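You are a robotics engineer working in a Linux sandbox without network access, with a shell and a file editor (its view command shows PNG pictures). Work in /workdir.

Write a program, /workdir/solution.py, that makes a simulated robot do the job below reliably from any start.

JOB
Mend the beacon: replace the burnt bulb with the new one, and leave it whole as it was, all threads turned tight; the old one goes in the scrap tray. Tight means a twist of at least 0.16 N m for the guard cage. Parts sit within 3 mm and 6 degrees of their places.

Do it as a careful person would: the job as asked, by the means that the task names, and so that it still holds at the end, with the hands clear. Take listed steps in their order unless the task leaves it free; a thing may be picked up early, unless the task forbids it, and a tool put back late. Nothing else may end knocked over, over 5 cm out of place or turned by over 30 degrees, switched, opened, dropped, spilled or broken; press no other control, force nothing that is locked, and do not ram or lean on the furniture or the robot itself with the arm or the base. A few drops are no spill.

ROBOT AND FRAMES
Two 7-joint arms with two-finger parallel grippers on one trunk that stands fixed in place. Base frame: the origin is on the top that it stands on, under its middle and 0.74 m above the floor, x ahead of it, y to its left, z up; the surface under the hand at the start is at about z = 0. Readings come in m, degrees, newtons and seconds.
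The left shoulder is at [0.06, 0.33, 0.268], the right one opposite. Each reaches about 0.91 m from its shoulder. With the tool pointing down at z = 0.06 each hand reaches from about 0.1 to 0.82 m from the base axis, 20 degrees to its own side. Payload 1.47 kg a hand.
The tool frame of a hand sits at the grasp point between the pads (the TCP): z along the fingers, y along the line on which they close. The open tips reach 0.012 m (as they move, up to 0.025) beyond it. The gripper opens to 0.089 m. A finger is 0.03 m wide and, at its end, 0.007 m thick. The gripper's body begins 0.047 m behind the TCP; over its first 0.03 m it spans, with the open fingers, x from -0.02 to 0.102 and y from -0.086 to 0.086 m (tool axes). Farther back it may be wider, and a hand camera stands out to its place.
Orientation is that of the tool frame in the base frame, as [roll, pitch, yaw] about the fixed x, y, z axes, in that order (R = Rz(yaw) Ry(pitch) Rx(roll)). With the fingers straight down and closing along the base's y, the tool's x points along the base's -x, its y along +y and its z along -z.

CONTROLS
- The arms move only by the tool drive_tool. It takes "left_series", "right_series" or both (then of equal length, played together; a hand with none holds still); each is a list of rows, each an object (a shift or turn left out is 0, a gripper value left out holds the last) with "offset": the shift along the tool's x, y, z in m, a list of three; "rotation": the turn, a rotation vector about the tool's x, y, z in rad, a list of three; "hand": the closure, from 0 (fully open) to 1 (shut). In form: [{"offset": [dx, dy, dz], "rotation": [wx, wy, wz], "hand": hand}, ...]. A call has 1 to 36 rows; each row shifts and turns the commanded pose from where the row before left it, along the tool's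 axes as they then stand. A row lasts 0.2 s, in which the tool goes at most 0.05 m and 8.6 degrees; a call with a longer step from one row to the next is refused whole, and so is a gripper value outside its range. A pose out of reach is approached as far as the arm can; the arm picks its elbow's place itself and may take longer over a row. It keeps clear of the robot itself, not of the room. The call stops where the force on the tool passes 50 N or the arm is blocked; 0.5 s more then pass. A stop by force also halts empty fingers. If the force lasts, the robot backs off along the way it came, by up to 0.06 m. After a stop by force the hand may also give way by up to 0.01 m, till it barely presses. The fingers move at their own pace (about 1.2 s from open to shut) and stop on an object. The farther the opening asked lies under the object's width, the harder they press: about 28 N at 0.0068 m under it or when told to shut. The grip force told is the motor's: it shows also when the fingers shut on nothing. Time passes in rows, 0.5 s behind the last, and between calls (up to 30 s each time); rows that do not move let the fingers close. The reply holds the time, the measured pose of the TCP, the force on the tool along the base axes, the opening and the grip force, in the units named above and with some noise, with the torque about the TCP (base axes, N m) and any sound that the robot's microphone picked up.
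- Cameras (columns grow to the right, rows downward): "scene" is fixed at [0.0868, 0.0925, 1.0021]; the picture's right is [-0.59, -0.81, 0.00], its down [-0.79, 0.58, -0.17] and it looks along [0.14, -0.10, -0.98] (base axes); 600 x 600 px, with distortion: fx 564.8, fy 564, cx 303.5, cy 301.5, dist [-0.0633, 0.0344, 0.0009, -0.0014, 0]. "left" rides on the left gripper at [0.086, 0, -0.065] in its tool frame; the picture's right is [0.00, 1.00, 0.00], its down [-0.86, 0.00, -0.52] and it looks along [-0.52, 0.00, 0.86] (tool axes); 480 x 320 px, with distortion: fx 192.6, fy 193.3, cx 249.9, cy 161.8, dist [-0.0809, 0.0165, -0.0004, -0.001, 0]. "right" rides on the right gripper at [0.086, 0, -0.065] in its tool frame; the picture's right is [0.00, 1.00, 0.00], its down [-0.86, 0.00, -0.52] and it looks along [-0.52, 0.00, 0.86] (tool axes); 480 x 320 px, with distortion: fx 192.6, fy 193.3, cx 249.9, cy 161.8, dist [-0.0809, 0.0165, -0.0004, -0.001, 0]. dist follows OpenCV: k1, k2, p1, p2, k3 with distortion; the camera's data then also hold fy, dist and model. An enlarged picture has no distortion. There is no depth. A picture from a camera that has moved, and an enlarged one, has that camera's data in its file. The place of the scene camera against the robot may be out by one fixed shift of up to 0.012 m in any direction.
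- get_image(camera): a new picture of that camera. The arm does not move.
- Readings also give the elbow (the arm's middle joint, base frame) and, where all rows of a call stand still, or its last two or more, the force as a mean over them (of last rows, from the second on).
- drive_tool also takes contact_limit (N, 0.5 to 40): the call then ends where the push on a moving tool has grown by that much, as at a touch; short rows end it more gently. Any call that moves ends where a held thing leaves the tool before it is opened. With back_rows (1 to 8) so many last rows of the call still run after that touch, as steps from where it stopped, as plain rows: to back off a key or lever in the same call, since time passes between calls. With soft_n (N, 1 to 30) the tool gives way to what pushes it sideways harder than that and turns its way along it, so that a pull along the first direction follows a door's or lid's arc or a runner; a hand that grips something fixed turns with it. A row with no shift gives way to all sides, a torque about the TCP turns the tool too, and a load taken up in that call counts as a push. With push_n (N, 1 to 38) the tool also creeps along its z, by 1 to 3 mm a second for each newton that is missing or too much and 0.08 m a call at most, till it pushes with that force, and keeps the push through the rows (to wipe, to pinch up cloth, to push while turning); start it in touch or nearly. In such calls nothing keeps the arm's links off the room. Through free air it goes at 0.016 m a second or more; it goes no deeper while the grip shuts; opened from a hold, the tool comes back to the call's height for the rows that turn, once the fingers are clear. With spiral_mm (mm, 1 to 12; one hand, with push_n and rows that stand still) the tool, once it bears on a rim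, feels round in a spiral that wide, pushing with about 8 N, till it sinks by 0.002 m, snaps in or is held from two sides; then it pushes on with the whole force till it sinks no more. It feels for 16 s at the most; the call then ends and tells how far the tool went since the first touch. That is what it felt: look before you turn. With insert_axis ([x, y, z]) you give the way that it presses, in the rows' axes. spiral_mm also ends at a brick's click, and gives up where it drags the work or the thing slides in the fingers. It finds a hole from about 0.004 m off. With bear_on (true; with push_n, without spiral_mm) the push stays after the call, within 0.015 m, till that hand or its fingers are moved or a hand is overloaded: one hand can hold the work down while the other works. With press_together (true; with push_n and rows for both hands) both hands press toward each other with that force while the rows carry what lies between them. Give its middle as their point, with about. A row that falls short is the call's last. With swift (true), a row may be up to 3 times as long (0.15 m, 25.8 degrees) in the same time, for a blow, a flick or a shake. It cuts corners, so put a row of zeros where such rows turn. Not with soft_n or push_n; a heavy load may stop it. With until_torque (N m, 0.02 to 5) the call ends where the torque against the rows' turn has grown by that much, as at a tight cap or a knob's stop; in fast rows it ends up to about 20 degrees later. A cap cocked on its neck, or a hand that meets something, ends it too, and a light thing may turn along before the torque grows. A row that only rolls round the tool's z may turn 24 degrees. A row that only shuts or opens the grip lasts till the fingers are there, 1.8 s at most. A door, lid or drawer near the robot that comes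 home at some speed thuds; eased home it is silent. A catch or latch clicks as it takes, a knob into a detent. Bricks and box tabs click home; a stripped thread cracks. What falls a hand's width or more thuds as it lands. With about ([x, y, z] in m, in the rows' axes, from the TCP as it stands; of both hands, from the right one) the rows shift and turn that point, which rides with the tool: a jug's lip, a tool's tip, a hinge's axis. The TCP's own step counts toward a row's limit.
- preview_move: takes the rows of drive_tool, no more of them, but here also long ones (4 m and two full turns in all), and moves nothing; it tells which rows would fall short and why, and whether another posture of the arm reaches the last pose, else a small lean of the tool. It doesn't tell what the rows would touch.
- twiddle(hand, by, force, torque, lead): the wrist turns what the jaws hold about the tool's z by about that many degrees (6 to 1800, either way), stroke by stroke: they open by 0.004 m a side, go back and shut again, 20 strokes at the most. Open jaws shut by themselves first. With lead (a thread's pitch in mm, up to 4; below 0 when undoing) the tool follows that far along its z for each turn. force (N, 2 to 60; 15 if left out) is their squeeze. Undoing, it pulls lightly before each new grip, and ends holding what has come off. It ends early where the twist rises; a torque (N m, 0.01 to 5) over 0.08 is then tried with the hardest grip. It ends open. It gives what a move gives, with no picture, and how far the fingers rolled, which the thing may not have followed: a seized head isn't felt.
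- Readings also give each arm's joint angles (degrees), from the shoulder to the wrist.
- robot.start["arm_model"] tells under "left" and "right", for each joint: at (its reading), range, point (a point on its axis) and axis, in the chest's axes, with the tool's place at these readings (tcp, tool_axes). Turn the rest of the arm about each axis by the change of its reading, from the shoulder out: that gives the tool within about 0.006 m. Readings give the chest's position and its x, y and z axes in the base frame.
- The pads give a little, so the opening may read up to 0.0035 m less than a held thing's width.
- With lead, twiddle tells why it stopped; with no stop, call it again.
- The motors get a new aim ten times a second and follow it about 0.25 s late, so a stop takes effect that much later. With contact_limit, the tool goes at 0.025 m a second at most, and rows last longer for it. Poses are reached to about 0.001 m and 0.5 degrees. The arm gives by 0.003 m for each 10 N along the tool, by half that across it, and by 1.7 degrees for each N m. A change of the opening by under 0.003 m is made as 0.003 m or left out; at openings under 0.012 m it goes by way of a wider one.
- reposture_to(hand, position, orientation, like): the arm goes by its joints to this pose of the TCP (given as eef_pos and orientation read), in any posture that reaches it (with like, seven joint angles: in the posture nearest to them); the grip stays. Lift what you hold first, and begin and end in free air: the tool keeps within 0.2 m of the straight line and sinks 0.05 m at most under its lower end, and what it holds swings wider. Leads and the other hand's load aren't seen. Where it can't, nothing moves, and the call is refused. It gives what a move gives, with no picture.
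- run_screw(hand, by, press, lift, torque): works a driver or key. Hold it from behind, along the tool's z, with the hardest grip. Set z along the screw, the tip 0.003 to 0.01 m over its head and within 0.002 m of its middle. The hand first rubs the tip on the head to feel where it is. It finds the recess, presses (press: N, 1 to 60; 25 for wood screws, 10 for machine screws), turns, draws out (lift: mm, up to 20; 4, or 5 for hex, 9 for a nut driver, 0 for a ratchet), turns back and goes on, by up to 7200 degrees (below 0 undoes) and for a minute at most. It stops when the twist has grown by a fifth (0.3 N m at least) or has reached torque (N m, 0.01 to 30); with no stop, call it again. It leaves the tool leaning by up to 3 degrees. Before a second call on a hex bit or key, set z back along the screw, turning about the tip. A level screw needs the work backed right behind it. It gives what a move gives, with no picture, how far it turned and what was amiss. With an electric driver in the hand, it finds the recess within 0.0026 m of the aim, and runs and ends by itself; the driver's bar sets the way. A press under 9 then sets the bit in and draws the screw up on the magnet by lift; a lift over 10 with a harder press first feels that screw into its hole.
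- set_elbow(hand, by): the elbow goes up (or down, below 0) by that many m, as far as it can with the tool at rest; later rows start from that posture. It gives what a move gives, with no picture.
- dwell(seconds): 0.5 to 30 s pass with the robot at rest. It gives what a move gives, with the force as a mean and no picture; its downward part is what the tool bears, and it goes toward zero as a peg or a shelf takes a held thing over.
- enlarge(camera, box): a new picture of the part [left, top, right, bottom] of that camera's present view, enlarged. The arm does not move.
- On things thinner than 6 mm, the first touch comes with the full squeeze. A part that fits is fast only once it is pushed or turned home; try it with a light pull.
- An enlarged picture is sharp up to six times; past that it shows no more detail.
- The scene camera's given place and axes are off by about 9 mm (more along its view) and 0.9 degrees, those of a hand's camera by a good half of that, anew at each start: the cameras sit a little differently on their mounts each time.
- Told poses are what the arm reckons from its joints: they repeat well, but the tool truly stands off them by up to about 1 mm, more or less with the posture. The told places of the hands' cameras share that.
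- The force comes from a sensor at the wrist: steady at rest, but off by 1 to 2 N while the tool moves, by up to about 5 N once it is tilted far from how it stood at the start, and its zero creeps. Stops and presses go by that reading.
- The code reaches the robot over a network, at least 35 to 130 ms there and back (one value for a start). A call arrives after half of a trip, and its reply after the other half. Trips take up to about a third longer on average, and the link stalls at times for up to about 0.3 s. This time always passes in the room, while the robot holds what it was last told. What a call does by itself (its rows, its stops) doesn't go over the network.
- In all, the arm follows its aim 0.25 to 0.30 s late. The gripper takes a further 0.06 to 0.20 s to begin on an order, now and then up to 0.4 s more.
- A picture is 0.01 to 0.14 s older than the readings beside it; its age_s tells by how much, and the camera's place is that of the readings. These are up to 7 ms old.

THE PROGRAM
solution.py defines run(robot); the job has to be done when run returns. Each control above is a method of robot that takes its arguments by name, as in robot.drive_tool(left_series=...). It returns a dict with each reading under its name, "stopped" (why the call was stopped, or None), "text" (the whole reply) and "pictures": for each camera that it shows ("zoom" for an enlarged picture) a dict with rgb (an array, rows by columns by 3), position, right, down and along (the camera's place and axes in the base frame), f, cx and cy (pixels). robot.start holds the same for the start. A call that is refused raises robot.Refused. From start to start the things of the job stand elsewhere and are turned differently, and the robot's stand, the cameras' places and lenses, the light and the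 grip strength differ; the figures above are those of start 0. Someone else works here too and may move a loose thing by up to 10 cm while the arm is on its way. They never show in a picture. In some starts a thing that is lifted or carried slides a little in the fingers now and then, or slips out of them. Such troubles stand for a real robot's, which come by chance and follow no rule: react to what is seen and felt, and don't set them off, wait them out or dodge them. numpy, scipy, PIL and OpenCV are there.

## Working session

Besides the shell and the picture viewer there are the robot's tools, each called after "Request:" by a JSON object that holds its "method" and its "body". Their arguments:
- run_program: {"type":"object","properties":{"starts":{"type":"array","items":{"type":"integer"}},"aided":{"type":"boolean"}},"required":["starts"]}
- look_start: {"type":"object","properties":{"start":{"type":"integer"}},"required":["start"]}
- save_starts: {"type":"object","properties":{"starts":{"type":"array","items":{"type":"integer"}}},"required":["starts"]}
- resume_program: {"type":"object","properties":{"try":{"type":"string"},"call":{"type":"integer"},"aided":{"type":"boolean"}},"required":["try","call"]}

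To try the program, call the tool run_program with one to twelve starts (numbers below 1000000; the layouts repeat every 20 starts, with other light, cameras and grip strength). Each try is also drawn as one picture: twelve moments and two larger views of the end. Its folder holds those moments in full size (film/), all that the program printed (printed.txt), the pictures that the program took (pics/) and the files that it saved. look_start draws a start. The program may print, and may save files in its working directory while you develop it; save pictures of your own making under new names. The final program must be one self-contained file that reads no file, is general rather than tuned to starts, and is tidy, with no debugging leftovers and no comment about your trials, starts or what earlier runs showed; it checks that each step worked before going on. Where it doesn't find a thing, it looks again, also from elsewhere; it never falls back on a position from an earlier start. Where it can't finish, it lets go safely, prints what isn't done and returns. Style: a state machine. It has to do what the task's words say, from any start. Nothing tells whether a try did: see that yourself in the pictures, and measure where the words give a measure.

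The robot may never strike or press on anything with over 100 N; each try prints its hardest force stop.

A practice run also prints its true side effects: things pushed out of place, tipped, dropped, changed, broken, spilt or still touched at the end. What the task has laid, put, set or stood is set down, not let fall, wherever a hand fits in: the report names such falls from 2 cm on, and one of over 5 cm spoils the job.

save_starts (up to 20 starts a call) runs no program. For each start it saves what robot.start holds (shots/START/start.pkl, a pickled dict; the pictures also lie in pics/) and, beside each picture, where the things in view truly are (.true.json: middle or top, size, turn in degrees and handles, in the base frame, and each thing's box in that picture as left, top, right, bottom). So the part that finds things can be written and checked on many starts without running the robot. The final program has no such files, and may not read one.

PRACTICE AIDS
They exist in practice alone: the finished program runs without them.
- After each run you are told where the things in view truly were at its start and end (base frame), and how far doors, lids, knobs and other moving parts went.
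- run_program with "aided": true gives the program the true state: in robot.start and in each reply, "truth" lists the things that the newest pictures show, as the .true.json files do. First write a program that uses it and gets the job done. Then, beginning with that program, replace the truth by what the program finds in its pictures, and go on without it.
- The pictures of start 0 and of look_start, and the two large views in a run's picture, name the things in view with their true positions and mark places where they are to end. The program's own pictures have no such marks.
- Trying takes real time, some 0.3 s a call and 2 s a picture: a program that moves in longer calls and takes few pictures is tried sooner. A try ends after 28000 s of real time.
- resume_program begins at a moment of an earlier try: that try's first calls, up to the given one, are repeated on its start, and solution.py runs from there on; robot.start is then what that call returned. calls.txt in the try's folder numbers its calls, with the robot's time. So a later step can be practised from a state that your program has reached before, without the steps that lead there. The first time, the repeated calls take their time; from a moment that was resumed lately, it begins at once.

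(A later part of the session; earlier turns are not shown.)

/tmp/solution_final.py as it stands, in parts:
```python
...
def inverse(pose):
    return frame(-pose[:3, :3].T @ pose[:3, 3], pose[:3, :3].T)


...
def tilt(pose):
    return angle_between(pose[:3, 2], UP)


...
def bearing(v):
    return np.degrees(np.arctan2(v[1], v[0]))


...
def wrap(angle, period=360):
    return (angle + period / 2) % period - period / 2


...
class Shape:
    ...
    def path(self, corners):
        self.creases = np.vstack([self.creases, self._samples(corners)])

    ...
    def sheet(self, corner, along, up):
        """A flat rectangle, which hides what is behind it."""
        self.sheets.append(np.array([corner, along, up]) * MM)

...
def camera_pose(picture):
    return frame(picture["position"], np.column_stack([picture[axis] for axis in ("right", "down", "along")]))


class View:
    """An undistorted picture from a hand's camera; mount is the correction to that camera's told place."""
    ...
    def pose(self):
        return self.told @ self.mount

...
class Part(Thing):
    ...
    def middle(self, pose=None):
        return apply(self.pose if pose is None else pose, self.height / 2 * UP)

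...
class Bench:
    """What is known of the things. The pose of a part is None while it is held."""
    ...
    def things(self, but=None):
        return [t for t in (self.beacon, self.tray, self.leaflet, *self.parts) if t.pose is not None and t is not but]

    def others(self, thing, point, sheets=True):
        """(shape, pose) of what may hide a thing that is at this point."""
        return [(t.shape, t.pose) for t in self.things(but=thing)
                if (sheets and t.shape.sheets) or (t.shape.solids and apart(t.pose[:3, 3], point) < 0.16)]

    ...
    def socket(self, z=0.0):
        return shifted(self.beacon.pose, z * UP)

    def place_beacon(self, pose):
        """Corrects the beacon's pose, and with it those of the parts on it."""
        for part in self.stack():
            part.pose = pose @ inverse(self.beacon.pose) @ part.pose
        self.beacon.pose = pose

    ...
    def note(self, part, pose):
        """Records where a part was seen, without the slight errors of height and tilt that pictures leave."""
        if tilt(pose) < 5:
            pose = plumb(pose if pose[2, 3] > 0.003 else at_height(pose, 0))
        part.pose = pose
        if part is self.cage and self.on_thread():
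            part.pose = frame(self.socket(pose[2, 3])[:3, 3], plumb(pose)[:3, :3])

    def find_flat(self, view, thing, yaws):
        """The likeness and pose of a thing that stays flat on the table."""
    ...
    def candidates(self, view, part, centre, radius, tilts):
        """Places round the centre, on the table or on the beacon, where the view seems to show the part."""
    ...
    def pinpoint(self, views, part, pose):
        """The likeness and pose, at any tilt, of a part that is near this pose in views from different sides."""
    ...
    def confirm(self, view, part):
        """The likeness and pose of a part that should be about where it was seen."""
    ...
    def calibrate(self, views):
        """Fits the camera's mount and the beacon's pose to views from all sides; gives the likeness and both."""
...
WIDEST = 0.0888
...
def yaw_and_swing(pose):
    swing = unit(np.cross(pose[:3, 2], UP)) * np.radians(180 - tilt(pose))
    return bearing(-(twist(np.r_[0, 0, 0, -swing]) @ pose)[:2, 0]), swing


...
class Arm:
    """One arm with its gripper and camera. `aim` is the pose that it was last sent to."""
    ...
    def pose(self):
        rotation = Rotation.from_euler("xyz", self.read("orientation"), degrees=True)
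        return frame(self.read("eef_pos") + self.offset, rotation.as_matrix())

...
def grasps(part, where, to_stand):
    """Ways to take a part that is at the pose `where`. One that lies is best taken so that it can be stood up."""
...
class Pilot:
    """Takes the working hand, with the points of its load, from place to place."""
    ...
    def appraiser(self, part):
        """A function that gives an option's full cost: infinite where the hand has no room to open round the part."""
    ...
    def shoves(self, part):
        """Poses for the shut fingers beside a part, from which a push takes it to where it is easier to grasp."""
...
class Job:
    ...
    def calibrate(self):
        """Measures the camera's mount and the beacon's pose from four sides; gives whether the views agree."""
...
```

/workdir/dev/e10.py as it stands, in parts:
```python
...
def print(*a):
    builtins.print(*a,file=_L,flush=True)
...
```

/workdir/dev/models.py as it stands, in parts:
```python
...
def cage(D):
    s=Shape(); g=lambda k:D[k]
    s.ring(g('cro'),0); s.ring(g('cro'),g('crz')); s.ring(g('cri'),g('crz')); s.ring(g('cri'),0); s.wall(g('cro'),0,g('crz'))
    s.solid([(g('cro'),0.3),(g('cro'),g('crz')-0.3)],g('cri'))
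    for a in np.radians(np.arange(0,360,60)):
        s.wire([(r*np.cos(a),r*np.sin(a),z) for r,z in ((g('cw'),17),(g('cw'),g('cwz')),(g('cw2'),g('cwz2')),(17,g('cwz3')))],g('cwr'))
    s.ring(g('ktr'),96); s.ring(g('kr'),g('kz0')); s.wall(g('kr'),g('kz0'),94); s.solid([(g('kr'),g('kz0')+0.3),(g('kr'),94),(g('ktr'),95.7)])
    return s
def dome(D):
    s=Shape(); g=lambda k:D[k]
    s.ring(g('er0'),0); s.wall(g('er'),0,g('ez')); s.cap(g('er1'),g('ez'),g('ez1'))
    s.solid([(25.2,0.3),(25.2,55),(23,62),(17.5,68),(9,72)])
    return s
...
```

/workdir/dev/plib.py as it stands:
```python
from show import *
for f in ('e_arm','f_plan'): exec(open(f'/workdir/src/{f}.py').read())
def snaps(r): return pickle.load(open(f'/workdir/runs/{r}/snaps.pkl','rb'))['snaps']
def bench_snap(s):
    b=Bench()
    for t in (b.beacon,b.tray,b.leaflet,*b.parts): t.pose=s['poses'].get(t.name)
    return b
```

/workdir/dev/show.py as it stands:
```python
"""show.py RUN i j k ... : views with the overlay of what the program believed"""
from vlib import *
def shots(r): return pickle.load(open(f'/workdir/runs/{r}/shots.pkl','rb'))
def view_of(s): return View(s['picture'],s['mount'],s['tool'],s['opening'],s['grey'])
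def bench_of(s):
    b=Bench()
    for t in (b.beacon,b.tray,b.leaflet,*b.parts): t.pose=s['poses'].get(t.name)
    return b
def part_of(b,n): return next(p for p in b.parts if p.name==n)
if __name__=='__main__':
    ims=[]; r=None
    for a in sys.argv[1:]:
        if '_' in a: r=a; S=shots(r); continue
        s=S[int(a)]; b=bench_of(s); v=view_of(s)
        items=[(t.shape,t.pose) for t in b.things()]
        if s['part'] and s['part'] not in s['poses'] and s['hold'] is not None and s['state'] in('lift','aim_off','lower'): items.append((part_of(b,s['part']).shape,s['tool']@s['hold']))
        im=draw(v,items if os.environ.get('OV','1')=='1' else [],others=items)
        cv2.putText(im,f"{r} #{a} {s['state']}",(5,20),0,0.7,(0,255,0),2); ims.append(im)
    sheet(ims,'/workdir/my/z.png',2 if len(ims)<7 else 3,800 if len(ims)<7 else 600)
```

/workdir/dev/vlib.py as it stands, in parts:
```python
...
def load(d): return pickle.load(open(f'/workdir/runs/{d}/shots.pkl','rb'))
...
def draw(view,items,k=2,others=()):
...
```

View /workdir/my/051_start314.png

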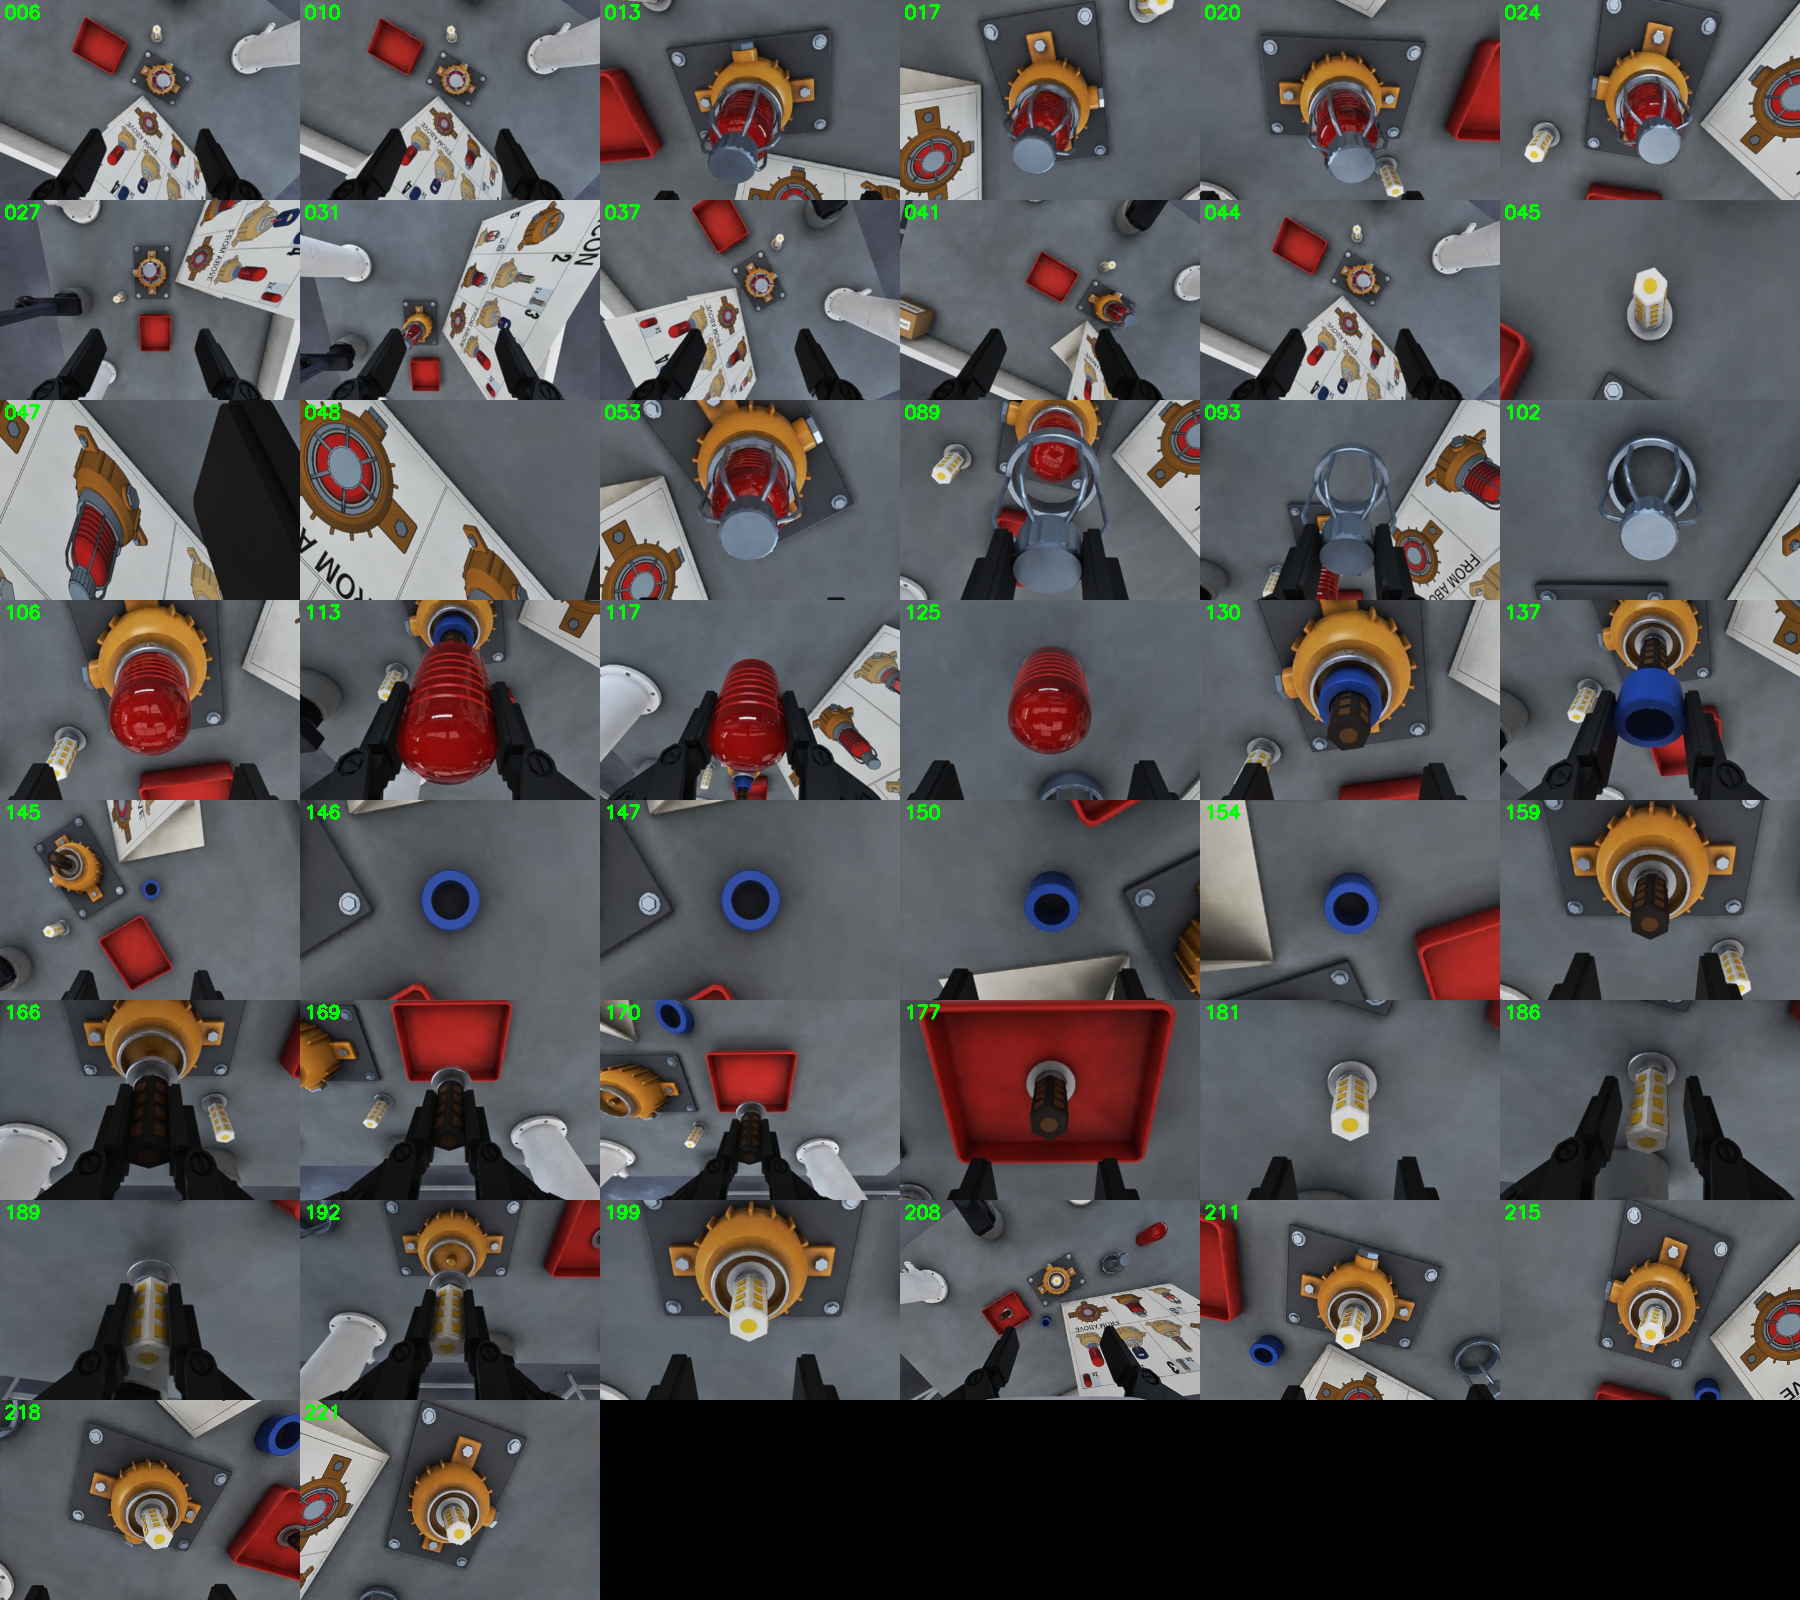

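View /workdir/my/051_start322.png

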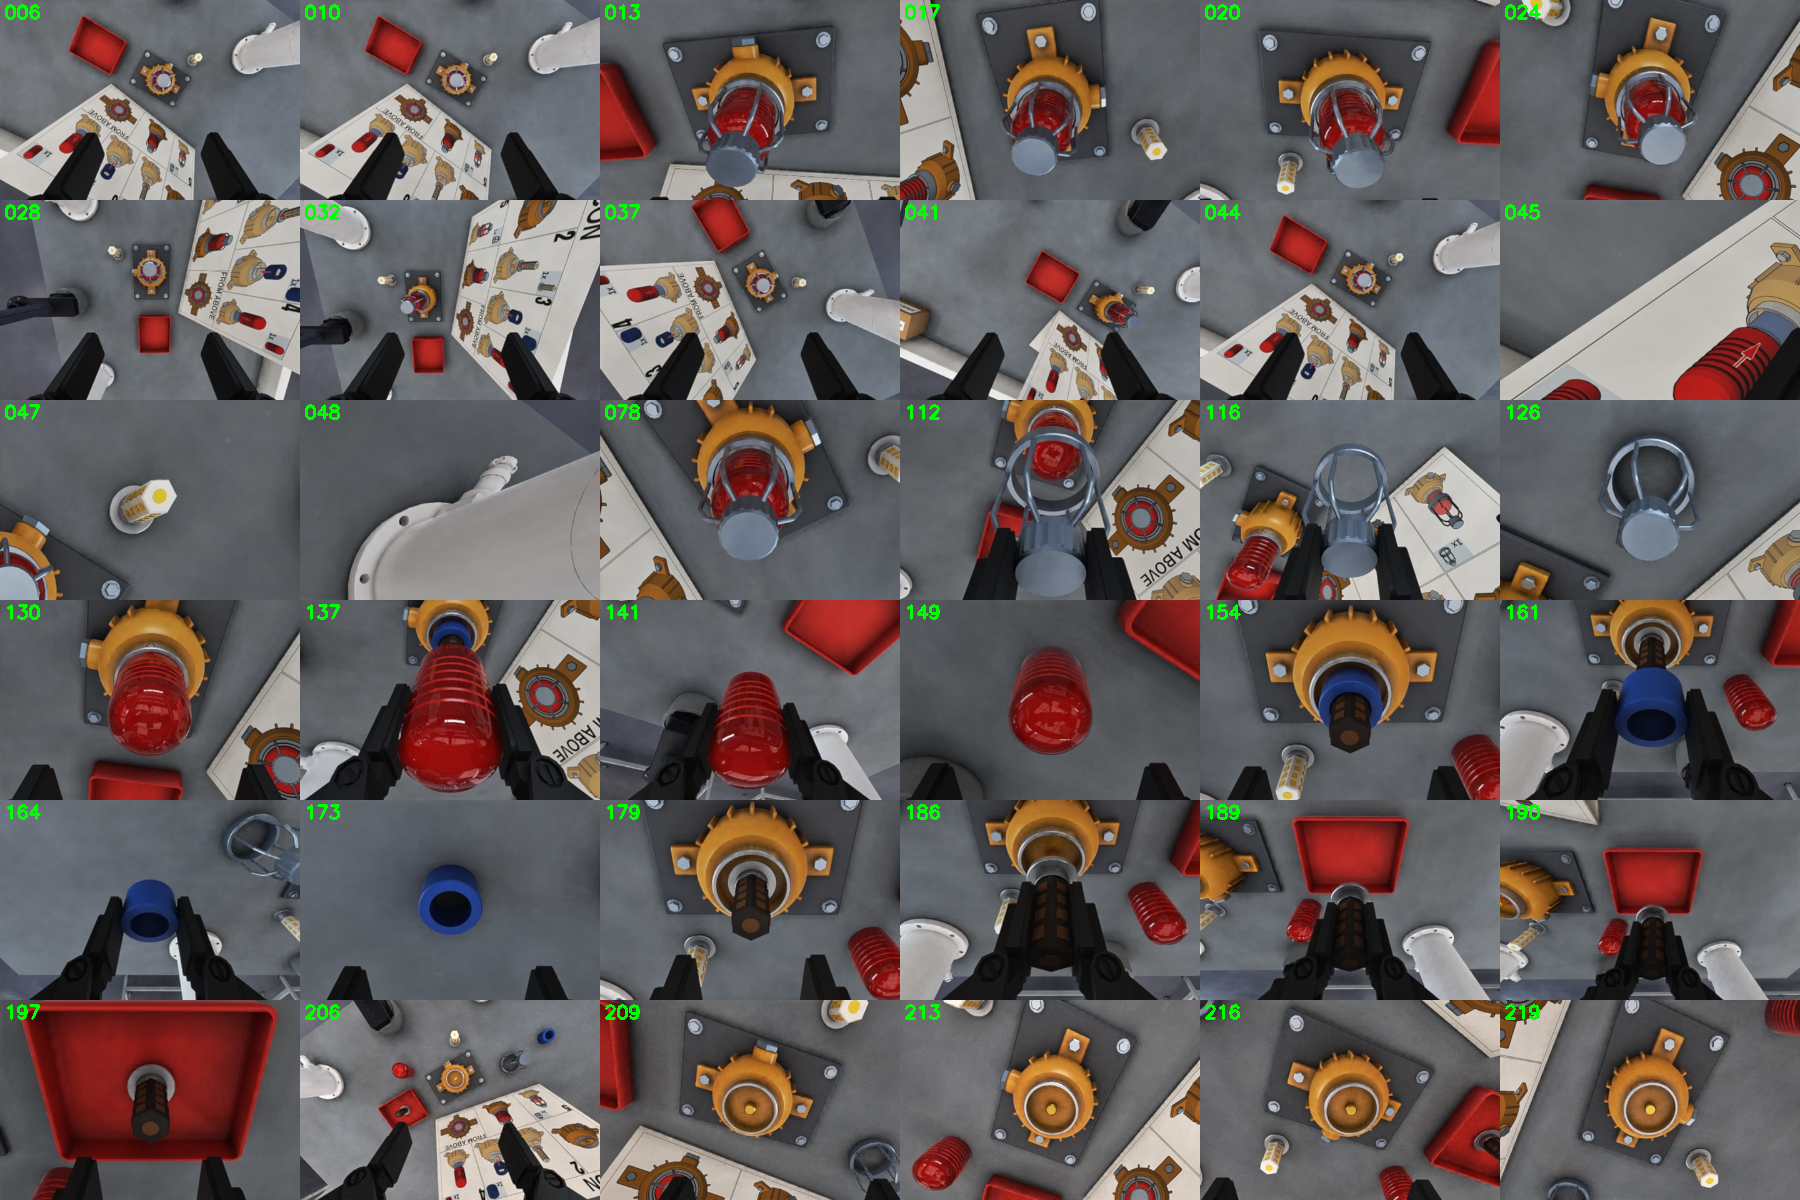

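```bash
cd /workdir; cat src/c_vision.py; cat dev/vlib.py
```

```text
# ---------------------------------------------------------------- vision

PLAIN, SURE, LIKELY = 0.63, 0.5, 0.3                    # likenesses: beyond doubt, good enough, worth a closer look
COARSE = np.array([5, 4, 3, 2, 1.5, 1, 1, 0.7]) * MM    # how far edges are looked for, round by round of a fit
FINE = np.array([2, 1.5, 1, 1, 0.7, 0.6]) * MM
HELD = 0.01                                             # the spread of what a fit may not change

COLOURS = {                                             # red, green and blue are shares of the table's grey
    "orange": lambda r, g, b: (r - b > 0.45 * r) & (g - b > 0.2 * r),
    "red": lambda r, g, b: (r - g > 0.3 * r + 0.05) & (g - b < 0.2 * r),
    "blue": lambda r, g, b: b - r > 0.35 * b + 0.03,
    "light": lambda r, g, b: (r > 1.1) & (g > 0.95) & (r > 0.9 * b),
    "paper": lambda r, g, b: (r > 1.3) & (g > 1.2) & (b > 1.05),
    "dark": lambda r, g, b: (g < 0.72) & (b < 0.65) & (r - g < 0.5),
    "steel": lambda r, g, b: (r < 1.15 * b) & (r > 0.55 * b) & (g > 0.3),
}


def finger_reach(opening):
    """How far the tips stand beyond the TCP; their links swing as they close."""
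    return np.sqrt(0.055 ** 2 - (opening / 2 - 0.009) ** 2) - 0.030


def finger_boxes(opening):
    """Corners (low, high) of boxes round the fingers and the palm, in the tool frame."""
    half, tip = opening / 2, finger_reach(opening)
    boxes = [((-0.025, -0.086, -0.08), (0.022, 0.086, -0.046))]
    for depth, outer, top, bottom in ((0.0155, half + 0.008, tip - 0.012, tip),
                                      (0.016, half + 0.017, tip - 0.036, tip - 0.012),
                                      (0.02, half + 0.03, tip - 0.05, tip - 0.036),
                                      (0.02, half + 0.045, -0.046, tip - 0.05)):
        boxes.append(((-depth, half, top), (depth, outer, bottom)))
        boxes.append(((-depth, -outer, top), (depth, -half, bottom)))
    return np.array(boxes)


def camera_pose(picture):
    return frame(picture["position"], np.column_stack([picture[axis] for axis in ("right", "down", "along")]))


class View:
    """An undistorted picture from a hand's camera; mount is the correction to that camera's told place."""

    def __init__(self, picture, mount, tool, opening, grey=None):
        self.told, self.mount, self.tool = camera_pose(picture), mount, tool
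        self.focal, self.centre = float(picture["f"]), np.array([picture["cx"], picture["cy"]])
        self.size, self.slack = np.array(picture["rgb"].shape[1::-1]), 1.0     # an edge is true to `slack` pixels
        self.hand_depth = self._hand_depth(opening)
        self.rgb = cv2.GaussianBlur(picture["rgb"].astype(np.float32), (0, 0), 0.9)
        self._find_edges(self.rgb, 180 / (cv2.GaussianBlur(self.rgb, (0, 0), 10) + 50))
        self.grey = np.median(self.rgb[np.isinf(self.hand_depth)], axis=0) if grey is None else grey
        self.colours = {name: test(*np.moveaxis(self.rgb / self.grey, 2, 0)) for name, test in COLOURS.items()}

    @property
    def pose(self):
        return self.told @ self.mount

    def _rays(self, pixels):
        return np.concatenate([(pixels - self.centre) / self.focal, np.ones_like(pixels[..., :1])], -1)

    def _hand_depth(self, opening):
        """For each pixel, the depth at which the hand blocks the view."""
        camera = inverse(self.tool) @ self.pose
        pixels = np.dstack(np.meshgrid(*(np.arange(0.5, n, 2) for n in self.size)))
        rays = self._rays(pixels) @ camera[:3, :3].T
        depth = np.full(rays.shape[:2], np.inf, np.float32)
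        for box in finger_boxes(opening):
            cuts = (box - camera[:3, 3])[:, None, None] / np.where(rays == 0, 1e-9, rays)
            enter, leave = cuts.min(axis=0).max(axis=-1), cuts.max(axis=0).min(axis=-1)
            depth = np.where((0 < enter) & (enter < leave), np.minimum(depth, enter), depth)
        return cv2.erode(cv2.resize(depth, tuple(self.size.tolist()), interpolation=cv2.INTER_NEAREST), np.ones((3, 3)))

    def _find_edges(self, image, gain=1):
        """Keeps the gradients and, for each of eight directions, the distance to the nearest edge with that normal."""
        self.gradients = [gain * cv2.Sobel(image, cv2.CV_32F, *order, scale=1 / 8) for order in ((1, 0), (0, 1))]
        self.faintest = max(2.0, 3.2 * np.percentile(np.linalg.norm(np.dstack(self.gradients), axis=2), 25))
        channel = np.hypot(*self.gradients).argmax(axis=2)[..., None]
        dx, dy = (np.take_along_axis(g, channel, 2)[..., 0] for g in self.gradients)
        edges = cv2.Canny((dx * 32).astype(np.int16), (dy * 32).astype(np.int16),
                          24 * self.faintest, 40 * self.faintest, L2gradient=True) > 0
        normal = np.degrees(np.arctan2(dy, dx))
        self.edge_distances = np.array([
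            cv2.distanceTransform((~edges | (np.abs(wrap(normal - 22.5 * k, 180)) > 22)).astype(np.uint8),
                                  cv2.DIST_L2, 3) for k in range(8)])

    def silhouettes(self, colour):
        """This view reduced to the filled outlines of what has the colour."""
        mask = cv2.morphologyEx(self.colours[colour].astype(np.uint8), cv2.MORPH_CLOSE, np.ones((5, 5)))
        contours = cv2.findContours(mask, cv2.RETR_EXTERNAL, cv2.CHAIN_APPROX_SIMPLE)[0]
        view = copy.copy(self)
        view.hand_depth = cv2.erode(self.hand_depth, np.ones((25, 25)))
        filled = cv2.drawContours(np.zeros_like(self.rgb), contours, -1, (100, 100, 100), cv2.FILLED)
        view._find_edges(cv2.GaussianBlur(cv2.drawContours(filled, contours, -1, (25, 25, 25)), (0, 0), 0.9))
        view.slack = 2.0
        return view

    def pixels(self, points):
        """Pixels of points given in the camera's frame."""
        return self.centre + self.focal * points[..., :2] / np.maximum(points[..., 2:], 1e-3)

    def project(self, points):
        return self.pixels(apply(inverse(self.pose), points))

    def pixel_size(self, point):
        return np.linalg.norm(point - self.pose[:3, 3]) / self.focal

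    def locate(self, points, shifts=np.zeros(3)):
        """Rows and columns of the points after each shift, and which are in the picture and not behind the hand."""
        camera = inverse(self.pose)
        x, y, depth = map(np.add.outer, np.float32(shifts @ camera[:3, :3].T).T, np.float32(apply(camera, points)).T)
        scale, (width, height) = self.focal / np.maximum(depth, 1e-3), self.size.tolist()
        u = np.clip(x * scale + float(self.centre[0] + 0.5), 0, width - 1).astype(int)
        v = np.clip(y * scale + float(self.centre[1] + 0.5), 0, height - 1).astype(int)
        return v, u, (u > 2) & (v > 2) & (u < width - 3) & (v < height - 3) & (depth < self.hand_depth[v, u])

    def unhidden(self, points, shape, pose, others):
        """Which own-frame points of a shape neither it nor one of the other (shape, pose) pairs hides."""
        eye = self.pose[:3, 3]
        shown = ~shape.hides(points, apply(inverse(pose), eye))
        for other, place in others:
            shown &= ~other.hides(apply(inverse(place) @ pose, points), apply(inverse(place), eye), 0.18)
        return shown

    def outline(self, shape, pose, others=(), thinning=1):
        """The shape's unhidden edges at this pose: own-frame points, their pixels and their normals."""
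        points, directions = (a[::thinning] for a in shape.edges(apply(inverse(pose), self.pose[:3, 3])))
        shown = self.unhidden(points, shape, pose, others)
        points, directions = points[shown], directions[shown]
        pixels = self.project(apply(pose, points))
        along = self.project(apply(pose, points + 1e-4 * directions)) - pixels
        return points, pixels, unit(along[:, ::-1] * [1, -1])

    def match(self, shape, pose, others, reach):
        """For each edge point in sight: the point, its pixel and normal, and the nearest edge's offset and weight."""
        points, pixels, normals = self.outline(shape, pose, others)
        seen = self.locate(apply(pose, points))[2]
        points, pixels, normals = points[seen], pixels[seen], normals[seen]
        if not seen.any():
            return points, pixels, normals, np.zeros(0), np.zeros(0)
        steps = span(reach + 1, 0.5)
        line = (pixels[:, None] + steps[:, None] * normals[:, None]).astype(np.float32)
        dx, dy = (cv2.remap(g, line[..., 0], line[..., 1], cv2.INTER_LINEAR) for g in self.gradients)
        nx, ny = normals[:, 0, None, None], normals[:, 1, None, None]
        across, along = np.linalg.norm(dx * nx + dy * ny, axis=2), np.linalg.norm(dx * ny - dy * nx, axis=2)
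        before, here, after = across[:, :-2], across[:, 1:-1], across[:, 2:]
        peak = (here >= before) & (here > after) & (here > self.faintest) & (here > 2 * along[:, 1:-1])
        weight = peak * here / (here + 3 * self.faintest)
        best = np.arange(len(pixels)), (weight * np.exp(-(steps[1:-1] / reach) ** 2)).argmax(axis=1)
        curvature = np.minimum(before[best] - 2 * here[best] + after[best], -1e-6)
        offset = steps[1:-1][best[1]] + np.clip(0.25 * (before[best] - after[best]) / curvature, -0.5, 0.5)
        return points, pixels, normals, offset, weight[best]

    def coloured(self, thing, pose, shifts, others):
        """For each shift, how well the thing's place has its colour, from 0 to 1."""
        if thing.colour is None:
            return np.ones(len(shifts))
        patches = thing.shape.patches[self.unhidden(thing.shape.patches, thing.shape, pose, others)]
        v, u, seen = self.locate(apply(pose, patches), shifts)
        share = (self.colours[thing.colour][v, u] & seen).sum(axis=1) / np.maximum(seen.sum(axis=1), 3)
        return np.minimum(1, share / 0.55)

    def likeness(self, thing, pose, others=()):
        """How well the picture shows the thing at this pose, from 0 to 1."""
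        reach = max(self.slack, 0.5 * MM / self.pixel_size(pose[:3, 3]))
        *_, offset, weight = self.match(thing.shape, pose, others, reach)
        edges = np.sum((weight > 0) & (np.abs(offset) < reach)) / max(len(offset), 40)
        return edges * self.coloured(thing, pose, np.zeros((1, 3)), others)[0]

    def spill(self, thing, pose):
        """The share of the ground just outside a convex thing's outline that has its colour."""
        hull = cv2.convexHull(np.float32(self.project(thing.points(pose))))[:, 0]
        outside = hull + unit(hull - hull.mean(axis=0)) * 2 * MM / self.pixel_size(pose[:3, 3])
        u, v = np.clip(outside, 0, self.size - 1).round().astype(int).T
        return self.colours[thing.colour][v, u].mean()

    def rough_likeness(self, thing, pose, shifts, tolerance, others):
        """A quick likeness for each of many shifts of one pose."""
        scores = self.coloured(thing, pose, shifts, others)
        likely = scores > 0.4
        if not likely.any():
            return 0 * scores
        thinning = 1 + (len(thing.shape.creases) + 2 * len(thing.shape.wires)) // 170
        points, _, normals = self.outline(thing.shape, pose, others, thinning)
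        bins = np.round(np.degrees(np.arctan2(normals[:, 1], normals[:, 0])) / 22.5).astype(int) % 8
        v, u, seen = self.locate(apply(pose, points), shifts[likely])
        reach = max(2.0, float(tolerance / self.pixel_size(pose[:3, 3])))
        hits = np.maximum(0, 1 - (self.edge_distances[bins, v, u] / reach) ** 2) * seen
        scores[likely] *= hits.sum(axis=1) / np.maximum(seen.sum(axis=1), max(0.5 * len(points), 20))
        return scores * likely


def scan(views, thing, poses, shifts, tolerance, others=()):
    """Tries every pose with every shift; gives (score, pose) of each pose's best shift."""
    results = []
    for pose in poses:
        scores = np.mean([view.rough_likeness(thing, pose, shifts, tolerance, others) for view in views], axis=0)
        results.append((scores.max(), shifted(pose, shifts[scores.argmax()])))
    return results


def best(results, count=1):
    return sorted(results, key=lambda result: -result[0])[:count]


def prefer(expected, unexpected):
    """The best (likeness, pose); an unexpected one has to be clearly better."""
    return max([(likeness + 0.07, likeness, pose) for likeness, pose in expected]
               + [(likeness, likeness, pose) for likeness, pose in unexpected], key=lambda result: result[0])[1:]


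def adjust(sights, spread, reaches):
    """Fits parameters x, expected within `spread` of zero, so that the edges of shapes meet those in pictures.

    Each sight is (view, shape, others, place); place(x) gives the shape's pose and the camera's mount.
    """
    x = np.zeros(len(spread))
    for reach in reaches:
        terms = []
        for view, shape, others, place in sights:
            pose, view.mount = place(x)
            size = view.pixel_size(pose[:3, 3])
            window = max(1.5 * view.slack, reach / size)
            points, pixels, normals, offset, weight = view.match(shape, pose, others, window)
            slopes = []
            for nudge in np.eye(len(x)) * 1e-5:
                moved, mount = place(x + nudge)
                slopes.append(((view.pixels(apply(inverse(view.told @ mount) @ moved, points)) - pixels)
                               * normals).sum(axis=1) / 1e-5)
            noise = 0.8 + 0.5 * MM / size
            terms.append(np.c_[np.transpose(slopes), offset, weight / noise ** 2, np.full(len(offset), window)])
        terms = np.vstack(terms)
        slopes, (offset, weight, window) = terms[:, :-3], terms[:, -3:].T
        step = np.zeros(len(x))
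        for _ in range(4):
            robust = weight / (1 + (2.5 * (offset - slopes @ step) / window) ** 2)
            step = np.linalg.solve(slopes.T @ (robust[:, None] * slopes) + np.diag(1 / np.square(spread)),
                                   slopes.T @ (robust * offset) - x / np.square(spread))
        x += step
    return x


def refine(views, thing, pose, spread, others=(), about=None, reaches=FINE):
    """Fits a pose that may shift (mm) and turn (degrees) by `spread` along the axes of the frame `about`.

    Gives (likeness, pose).
    """
    about = frame(pose[:3, 3]) if about is None else about
    spread = np.r_[np.multiply(spread[:3], MM), np.radians(spread[3:])]

    def fitted(start, reaches):
        local = inverse(about) @ start
        sights = [(view, thing.shape, others, lambda x, mount=view.mount: (about @ twist(x) @ local, mount))
                  for view in views]
        fit = about @ twist(adjust(sights, spread, reaches)) @ local
        return np.mean([view.likeness(thing, fit, others) for view in views]), fit

    results = [fitted(pose, reaches)]
    if len(thing.shape.wires) and LIKELY < results[0][0] < PLAIN:       # a wire may have been met by its far side
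        results += [fitted(results[0][1] @ turned("z", spin), FINE[2:]) for spin in (-6, 6)]
    return best(results)[0]
import sys,pickle,glob,os,time
for f in ('a_geometry','b_shapes','c_vision','d_bench'): exec(open(f'/workdir/src/{f}.py').read())
np.set_printoptions(precision=2,suppress=True,linewidth=200)
from sheet import sheet
RUNS=['013_start1','013_start2']+[f'014_start{i}' for i in range(3,13)]
def load(d): return pickle.load(open(f'/workdir/runs/{d}/shots.pkl','rb'))
def mkview(s,mount=None,grey=None,h='left'):
    st=s['state']; p=list(s['pics'].values())[0]
    tool=frame(st[h+'_eef_pos'],Rotation.from_euler('xyz',st[h+'_orientation'],degrees=True).as_matrix())
    return View(p,np.eye(4) if mount is None else mount,tool,st[h+'_gripper_width'],grey)
def truth(s): return {t['name']:t for t in s['truth'] if 'centre' in t}
def draw(view,items,k=2,others=()):
    im=cv2.resize(np.clip(view.rgb,0,255).astype(np.uint8),None,fx=k,fy=k,interpolation=cv2.INTER_CUBIC)
    for shape,pose in items:
        r=max(1.0,0.5*MM/view.pixel_size(pose[:3,3]))
        P,px,n,o,w=view.match(shape,pose,[a for a in others if a[0] is not shape],r)
        for q,ok in zip(px,(w>0)&(abs(o)<r)):
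            cv2.circle(im,tuple(np.round(((q+0.5)*k-0.5)*8).astype(int).tolist()),9,(0,255,0) if ok else (255,0,255),-1,cv2.LINE_AA,3)
    return im
```

```bash
cd /workdir; cat src/a_geometry.py; sed -n 30,75p runs/051_start322/calls.txt | tr '\n' ';'; cat runs/051_start322/pics/000_left.json
```

```text
"""Mends the beacon: takes it apart, swaps the bulb, and builds it up again with the cage turned tight.

Things are found by fitting models of their edges to the pictures of the hand's camera. A state machine moves one
part at a time and decides on each move from where the parts were last seen, so a part that has been shifted or has
slipped is simply found again and dealt with from where it is.
"""
import collections
import copy
import enum
import functools
import itertools

import cv2
import numpy as np
from scipy.spatial import cKDTree
from scipy.spatial.transform import Rotation

MM = 0.001
UP = np.array([0.0, 0.0, 1.0])


# ---------------------------------------------------------------- geometry

def unit(v):
    return v / np.maximum(np.linalg.norm(v, axis=-1, keepdims=True), 1e-12)


def frame(position=(0, 0, 0), rotation=None):
    """A 4 x 4 pose."""
    pose = np.eye(4)
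    pose[:3, 3] = position
    if rotation is not None:
        pose[:3, :3] = rotation
    return pose


def inverse(pose):
    return frame(-pose[:3, :3].T @ pose[:3, 3], pose[:3, :3].T)


def apply(pose, points):
    return np.asarray(points) @ pose[:3, :3].T + pose[:3, 3]


def turned(axis, degrees):
    return frame(rotation=Rotation.from_euler(axis, degrees, degrees=True).as_matrix())


def twist(x):
    """The pose for a shift x[:3] and a rotation vector x[3:]."""
    return frame(x[:3], Rotation.from_rotvec(x[3:6]).as_matrix())


def shifted(pose, shift):
    return frame(shift) @ pose


def at_height(pose, z):
    return shifted(pose, (z - pose[2, 3]) * UP)


def angle_between(a, b):
    return np.degrees(np.arccos(np.clip(unit(a) @ unit(b), -1, 1)))


def tilt(pose):
    return angle_between(pose[:3, 2], UP)


def plumb(pose):
    """The pose with its tilt taken out."""
    return frame(pose[:3, 3]) @ turned("z", bearing(pose[:3, 0]))


def bearing(v):
    return np.degrees(np.arctan2(v[1], v[0]))


def apart(a, b):
    """The distance between points as seen from above."""
    return np.linalg.norm(np.asarray(a)[..., :2] - np.asarray(b)[..., :2], axis=-1)


def wrap(angle, period=360):
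    return (angle + period / 2) % period - period / 2


def grid(*ranges):
    return np.array(list(itertools.product(*ranges)), float)


def span(half, step):
    return np.arange(-round(half / step), round(half / step) + 1) * step


def between(low, high, step):
    return np.linspace(low, high, int(np.ceil(abs(high - low) / step)) + 1)


def circle(radius, z, step):
    a = between(0, 2 * np.pi, step / max(radius, step))[:-1]
    return np.c_[radius * np.cos(a), radius * np.sin(a), np.full(len(a), z)]


30 51.5 s enlarge;31 52.5 s preview_move;32 55.8 s drive_tool;33 55.9 s enlarge;34 57.0 s preview_move;35 60.1 s drive_tool;36 60.2 s enlarge;37 63.4 s enlarge;38 64.0 s enlarge;39 65.4 s enlarge;40 65.9 s preview_move;41 66.1 s preview_move;42 66.2 s preview_move;43 66.4 s preview_move;44 66.6 s preview_move;45 66.7 s preview_move;46 66.9 s preview_move;47 67.0 s preview_move;48 67.2 s preview_move;49 67.4 s preview_move;50 67.5 s preview_move;51 67.7 s preview_move;52 67.9 s preview_move;53 68.1 s preview_move;54 68.2 s preview_move;55 68.4 s preview_move;56 68.6 s preview_move;57 68.7 s preview_move;58 68.9 s preview_move;59 69.0 s preview_move;60 69.2 s preview_move;61 69.4 s preview_move;62 69.5 s preview_move;63 69.7 s preview_move;64 71.1 s drive_tool;65 71.3 s preview_move;66 74.1 s drive_tool;67 74.3 s enlarge;68 76.3 s preview_move;69 77.5 s drive_tool;70 81.2 s drive_tool;71 82.2 s drive_tool;72 84.2 s drive_tool;73 88.7 s drive_tool;74 89.9 s drive_tool;75 92.7 s drive_tool;{"position": [0.2797, 0.2843, 0.4141], "right": [0.0018, 1.0, 0.0], "down": [0.8565, -0.0016, 0.516], "along": [0.516, -0.0009, -0.8565], "f": 192.6, "cx": 249.9, "cy": 161.8, "fy": 193.3, "dist": [-0.0809, 0.0165, -0.0004, -0.001, 0], "model": "radial", "age_s": 0.048}
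```

```bash
cd /workdir; cat > dev/raw.py <<'E'
"""Rebuilds views of an unlogged run from its pics."""
from plib import *
import json
def pic(r,name):
    d=json.load(open(f'/workdir/runs/{r}/pics/{name}.json')); d['rgb']=cv2.imread(f'/workdir/runs/{r}/pics/{name}.png')[...,::-1].copy()
    return {k:(np.array(v) if isinstance(v,list) else v) for k,v in d.items()}
class Raw:
    def __init__(s,r):
        s.r=r; s.ids=[int(os.path.basename(f)[:3]) for f in sorted(glob.glob(f'/workdir/runs/{r}/pics/*_zoom.png'))]
        sn=snaps('045_start206'); s.A=next(x for x in sn if x['state']=='approach')['arms']['left']['arm']
        s.camera=s.A['camera']; s.mount=np.eye(4); s.grey=None; s.b=Bench()
    def view(s,i,opening=WIDEST,whole=False):
        d=pic(s.r,f'{i:03d}_zoom'); v=View(d,s.mount,camera_pose(d)@inverse(s.camera),opening,None if whole else s.grey)
        if s.grey is None: s.grey=v.grey
        return v
    def survey(s):
        b,I=s.b,s.ids
        for i in I[:2]: l,b.beacon.pose=b.find_flat(s.view(i,whole=True),b.beacon,range(-180,0,6))
        for p in (b.burnt,b.collar,b.dome,b.cage): p.pose=b.socket(p.seat)
        l,s.mount,pose=b.calibrate([s.view(i) for i in I[2:6]]); b.place_beacon(pose)
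        l,b.leaflet.pose=b.find_flat(s.view(I[7],whole=True),b.leaflet,range(-135,-44,4)); print('leaflet',l,b.leaflet.pose[:3,3],bearing(b.leaflet.pose[:3,0]))
        l,b.tray.pose=b.find_flat(s.view(I[9],whole=True),b.tray,range(0,180,6)); print('tray',l,b.tray.pose[:3,3])
def pp(p,r): return f'{r[0]:.2f} {(p.middle(r[1])*1000).round()} tilt {tilt(r[1]):.0f}'
E
cat > dev/r322.py <<'E'
from raw import *
R=Raw('051_start322'); R.survey(); b=R.b; p=b.bulb
v=R.view(44,whole=True)
c=b.candidates(v,p,LOOK:=np.array([0.3,0.08,0]),0.3,[0])
ims=[]
for x,i in zip(c,(45,47,48)):
    p.pose=x[1]; w=R.view(i); g=b.confirm(w,p); p.pose=None; print(i,pp(p,x),'->',pp(p,g))
    ims.append(draw(w,[(p.shape,g[1]),(b.leaflet.shape,b.leaflet.pose)],others=b.others(p,g[1][:3,3])))
sheet(ims,'/workdir/my/z.png',2,800)
E
cat > dev/r314.py <<'E'
from raw import *
R=Raw('051_start314'); R.survey(); b=R.b; p=b.collar; b.cage.pose=b.dome.pose=p.pose=None
v=R.view(145,0.063)
c=b.candidates(v,p,np.array([0.4,0,0]),0.15,[0]); print([pp(p,x) for x in c])
p.pose=c[0][1]; g=b.confirm(R.view(147,0.063),p); p.pose=None; print(pp(p,g))
g=b.pinpoint([R.view(150,0.063),R.view(154,0.063)],p,g[1]); print(pp(p,g)); b.note(p,g[1])
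arm=Arm.__new__(Arm); vars(arm).update(R.A); arm.side='left'; arm.opening=0.063
arm.turn_to=lambda g:(wrap(yaw_and_swing(g)[0]-yaw_and_swing(arm.aim)[0]),0)
pil=Pilot(arm,b); ap=pil.appraiser(p)
print([(round(yaw_and_swing(g.pose)[0]),round(ap(g),0)) for g in grasps(p,p.pose,True)])
arm.opening=0; S=pil.shoves(p); ap=pil.appraiser(None); print(len(S),sum(np.isfinite(ap(s)) for s in S))
pickle.dump({t.name:t.pose for t in b.things()},open('/tmp/b314.pkl','wb'))
E
cd dev; python3 r322.py; python3 r314.py
```

```text
leaflet 1.0 [0.52 0.15 0.  ] -99.5164170137305
tray 0.9402985074626866 [ 0.3  -0.13  0.  ]
45 0.68 [ 628. -151.   29.] tilt 3 -> 0.71 [ 627. -151.   29.] tilt 9
47 0.58 [174. 164.  29.] tilt 0 -> 0.59 [175. 164.  29.] tilt 0
48 0.34 [ 13. 295.  29.] tilt 2 -> 0.22 [ 38. 282.  29.] tilt 2
leaflet 1.0 [0.54 0.24 0.  ] -110.16084644565879
tray 0.917910447761194 [ 0.3  -0.13  0.  ]
['1.00 [407. -17.  13.] tilt 1']
0.87 [407. -18.  13.] tilt 1
0.76 [407. -18.  13.] tilt 0
[(90, inf), (110, inf), (130, inf), (150, inf), (170, inf), (-170, inf), (-150, inf), (-130, inf), (-110, inf), (-90, inf), (-70, inf), (-50, inf), (-30, inf), (-10, inf), (10, inf), (30, inf), (50, inf), (70, inf)]
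0 0
```

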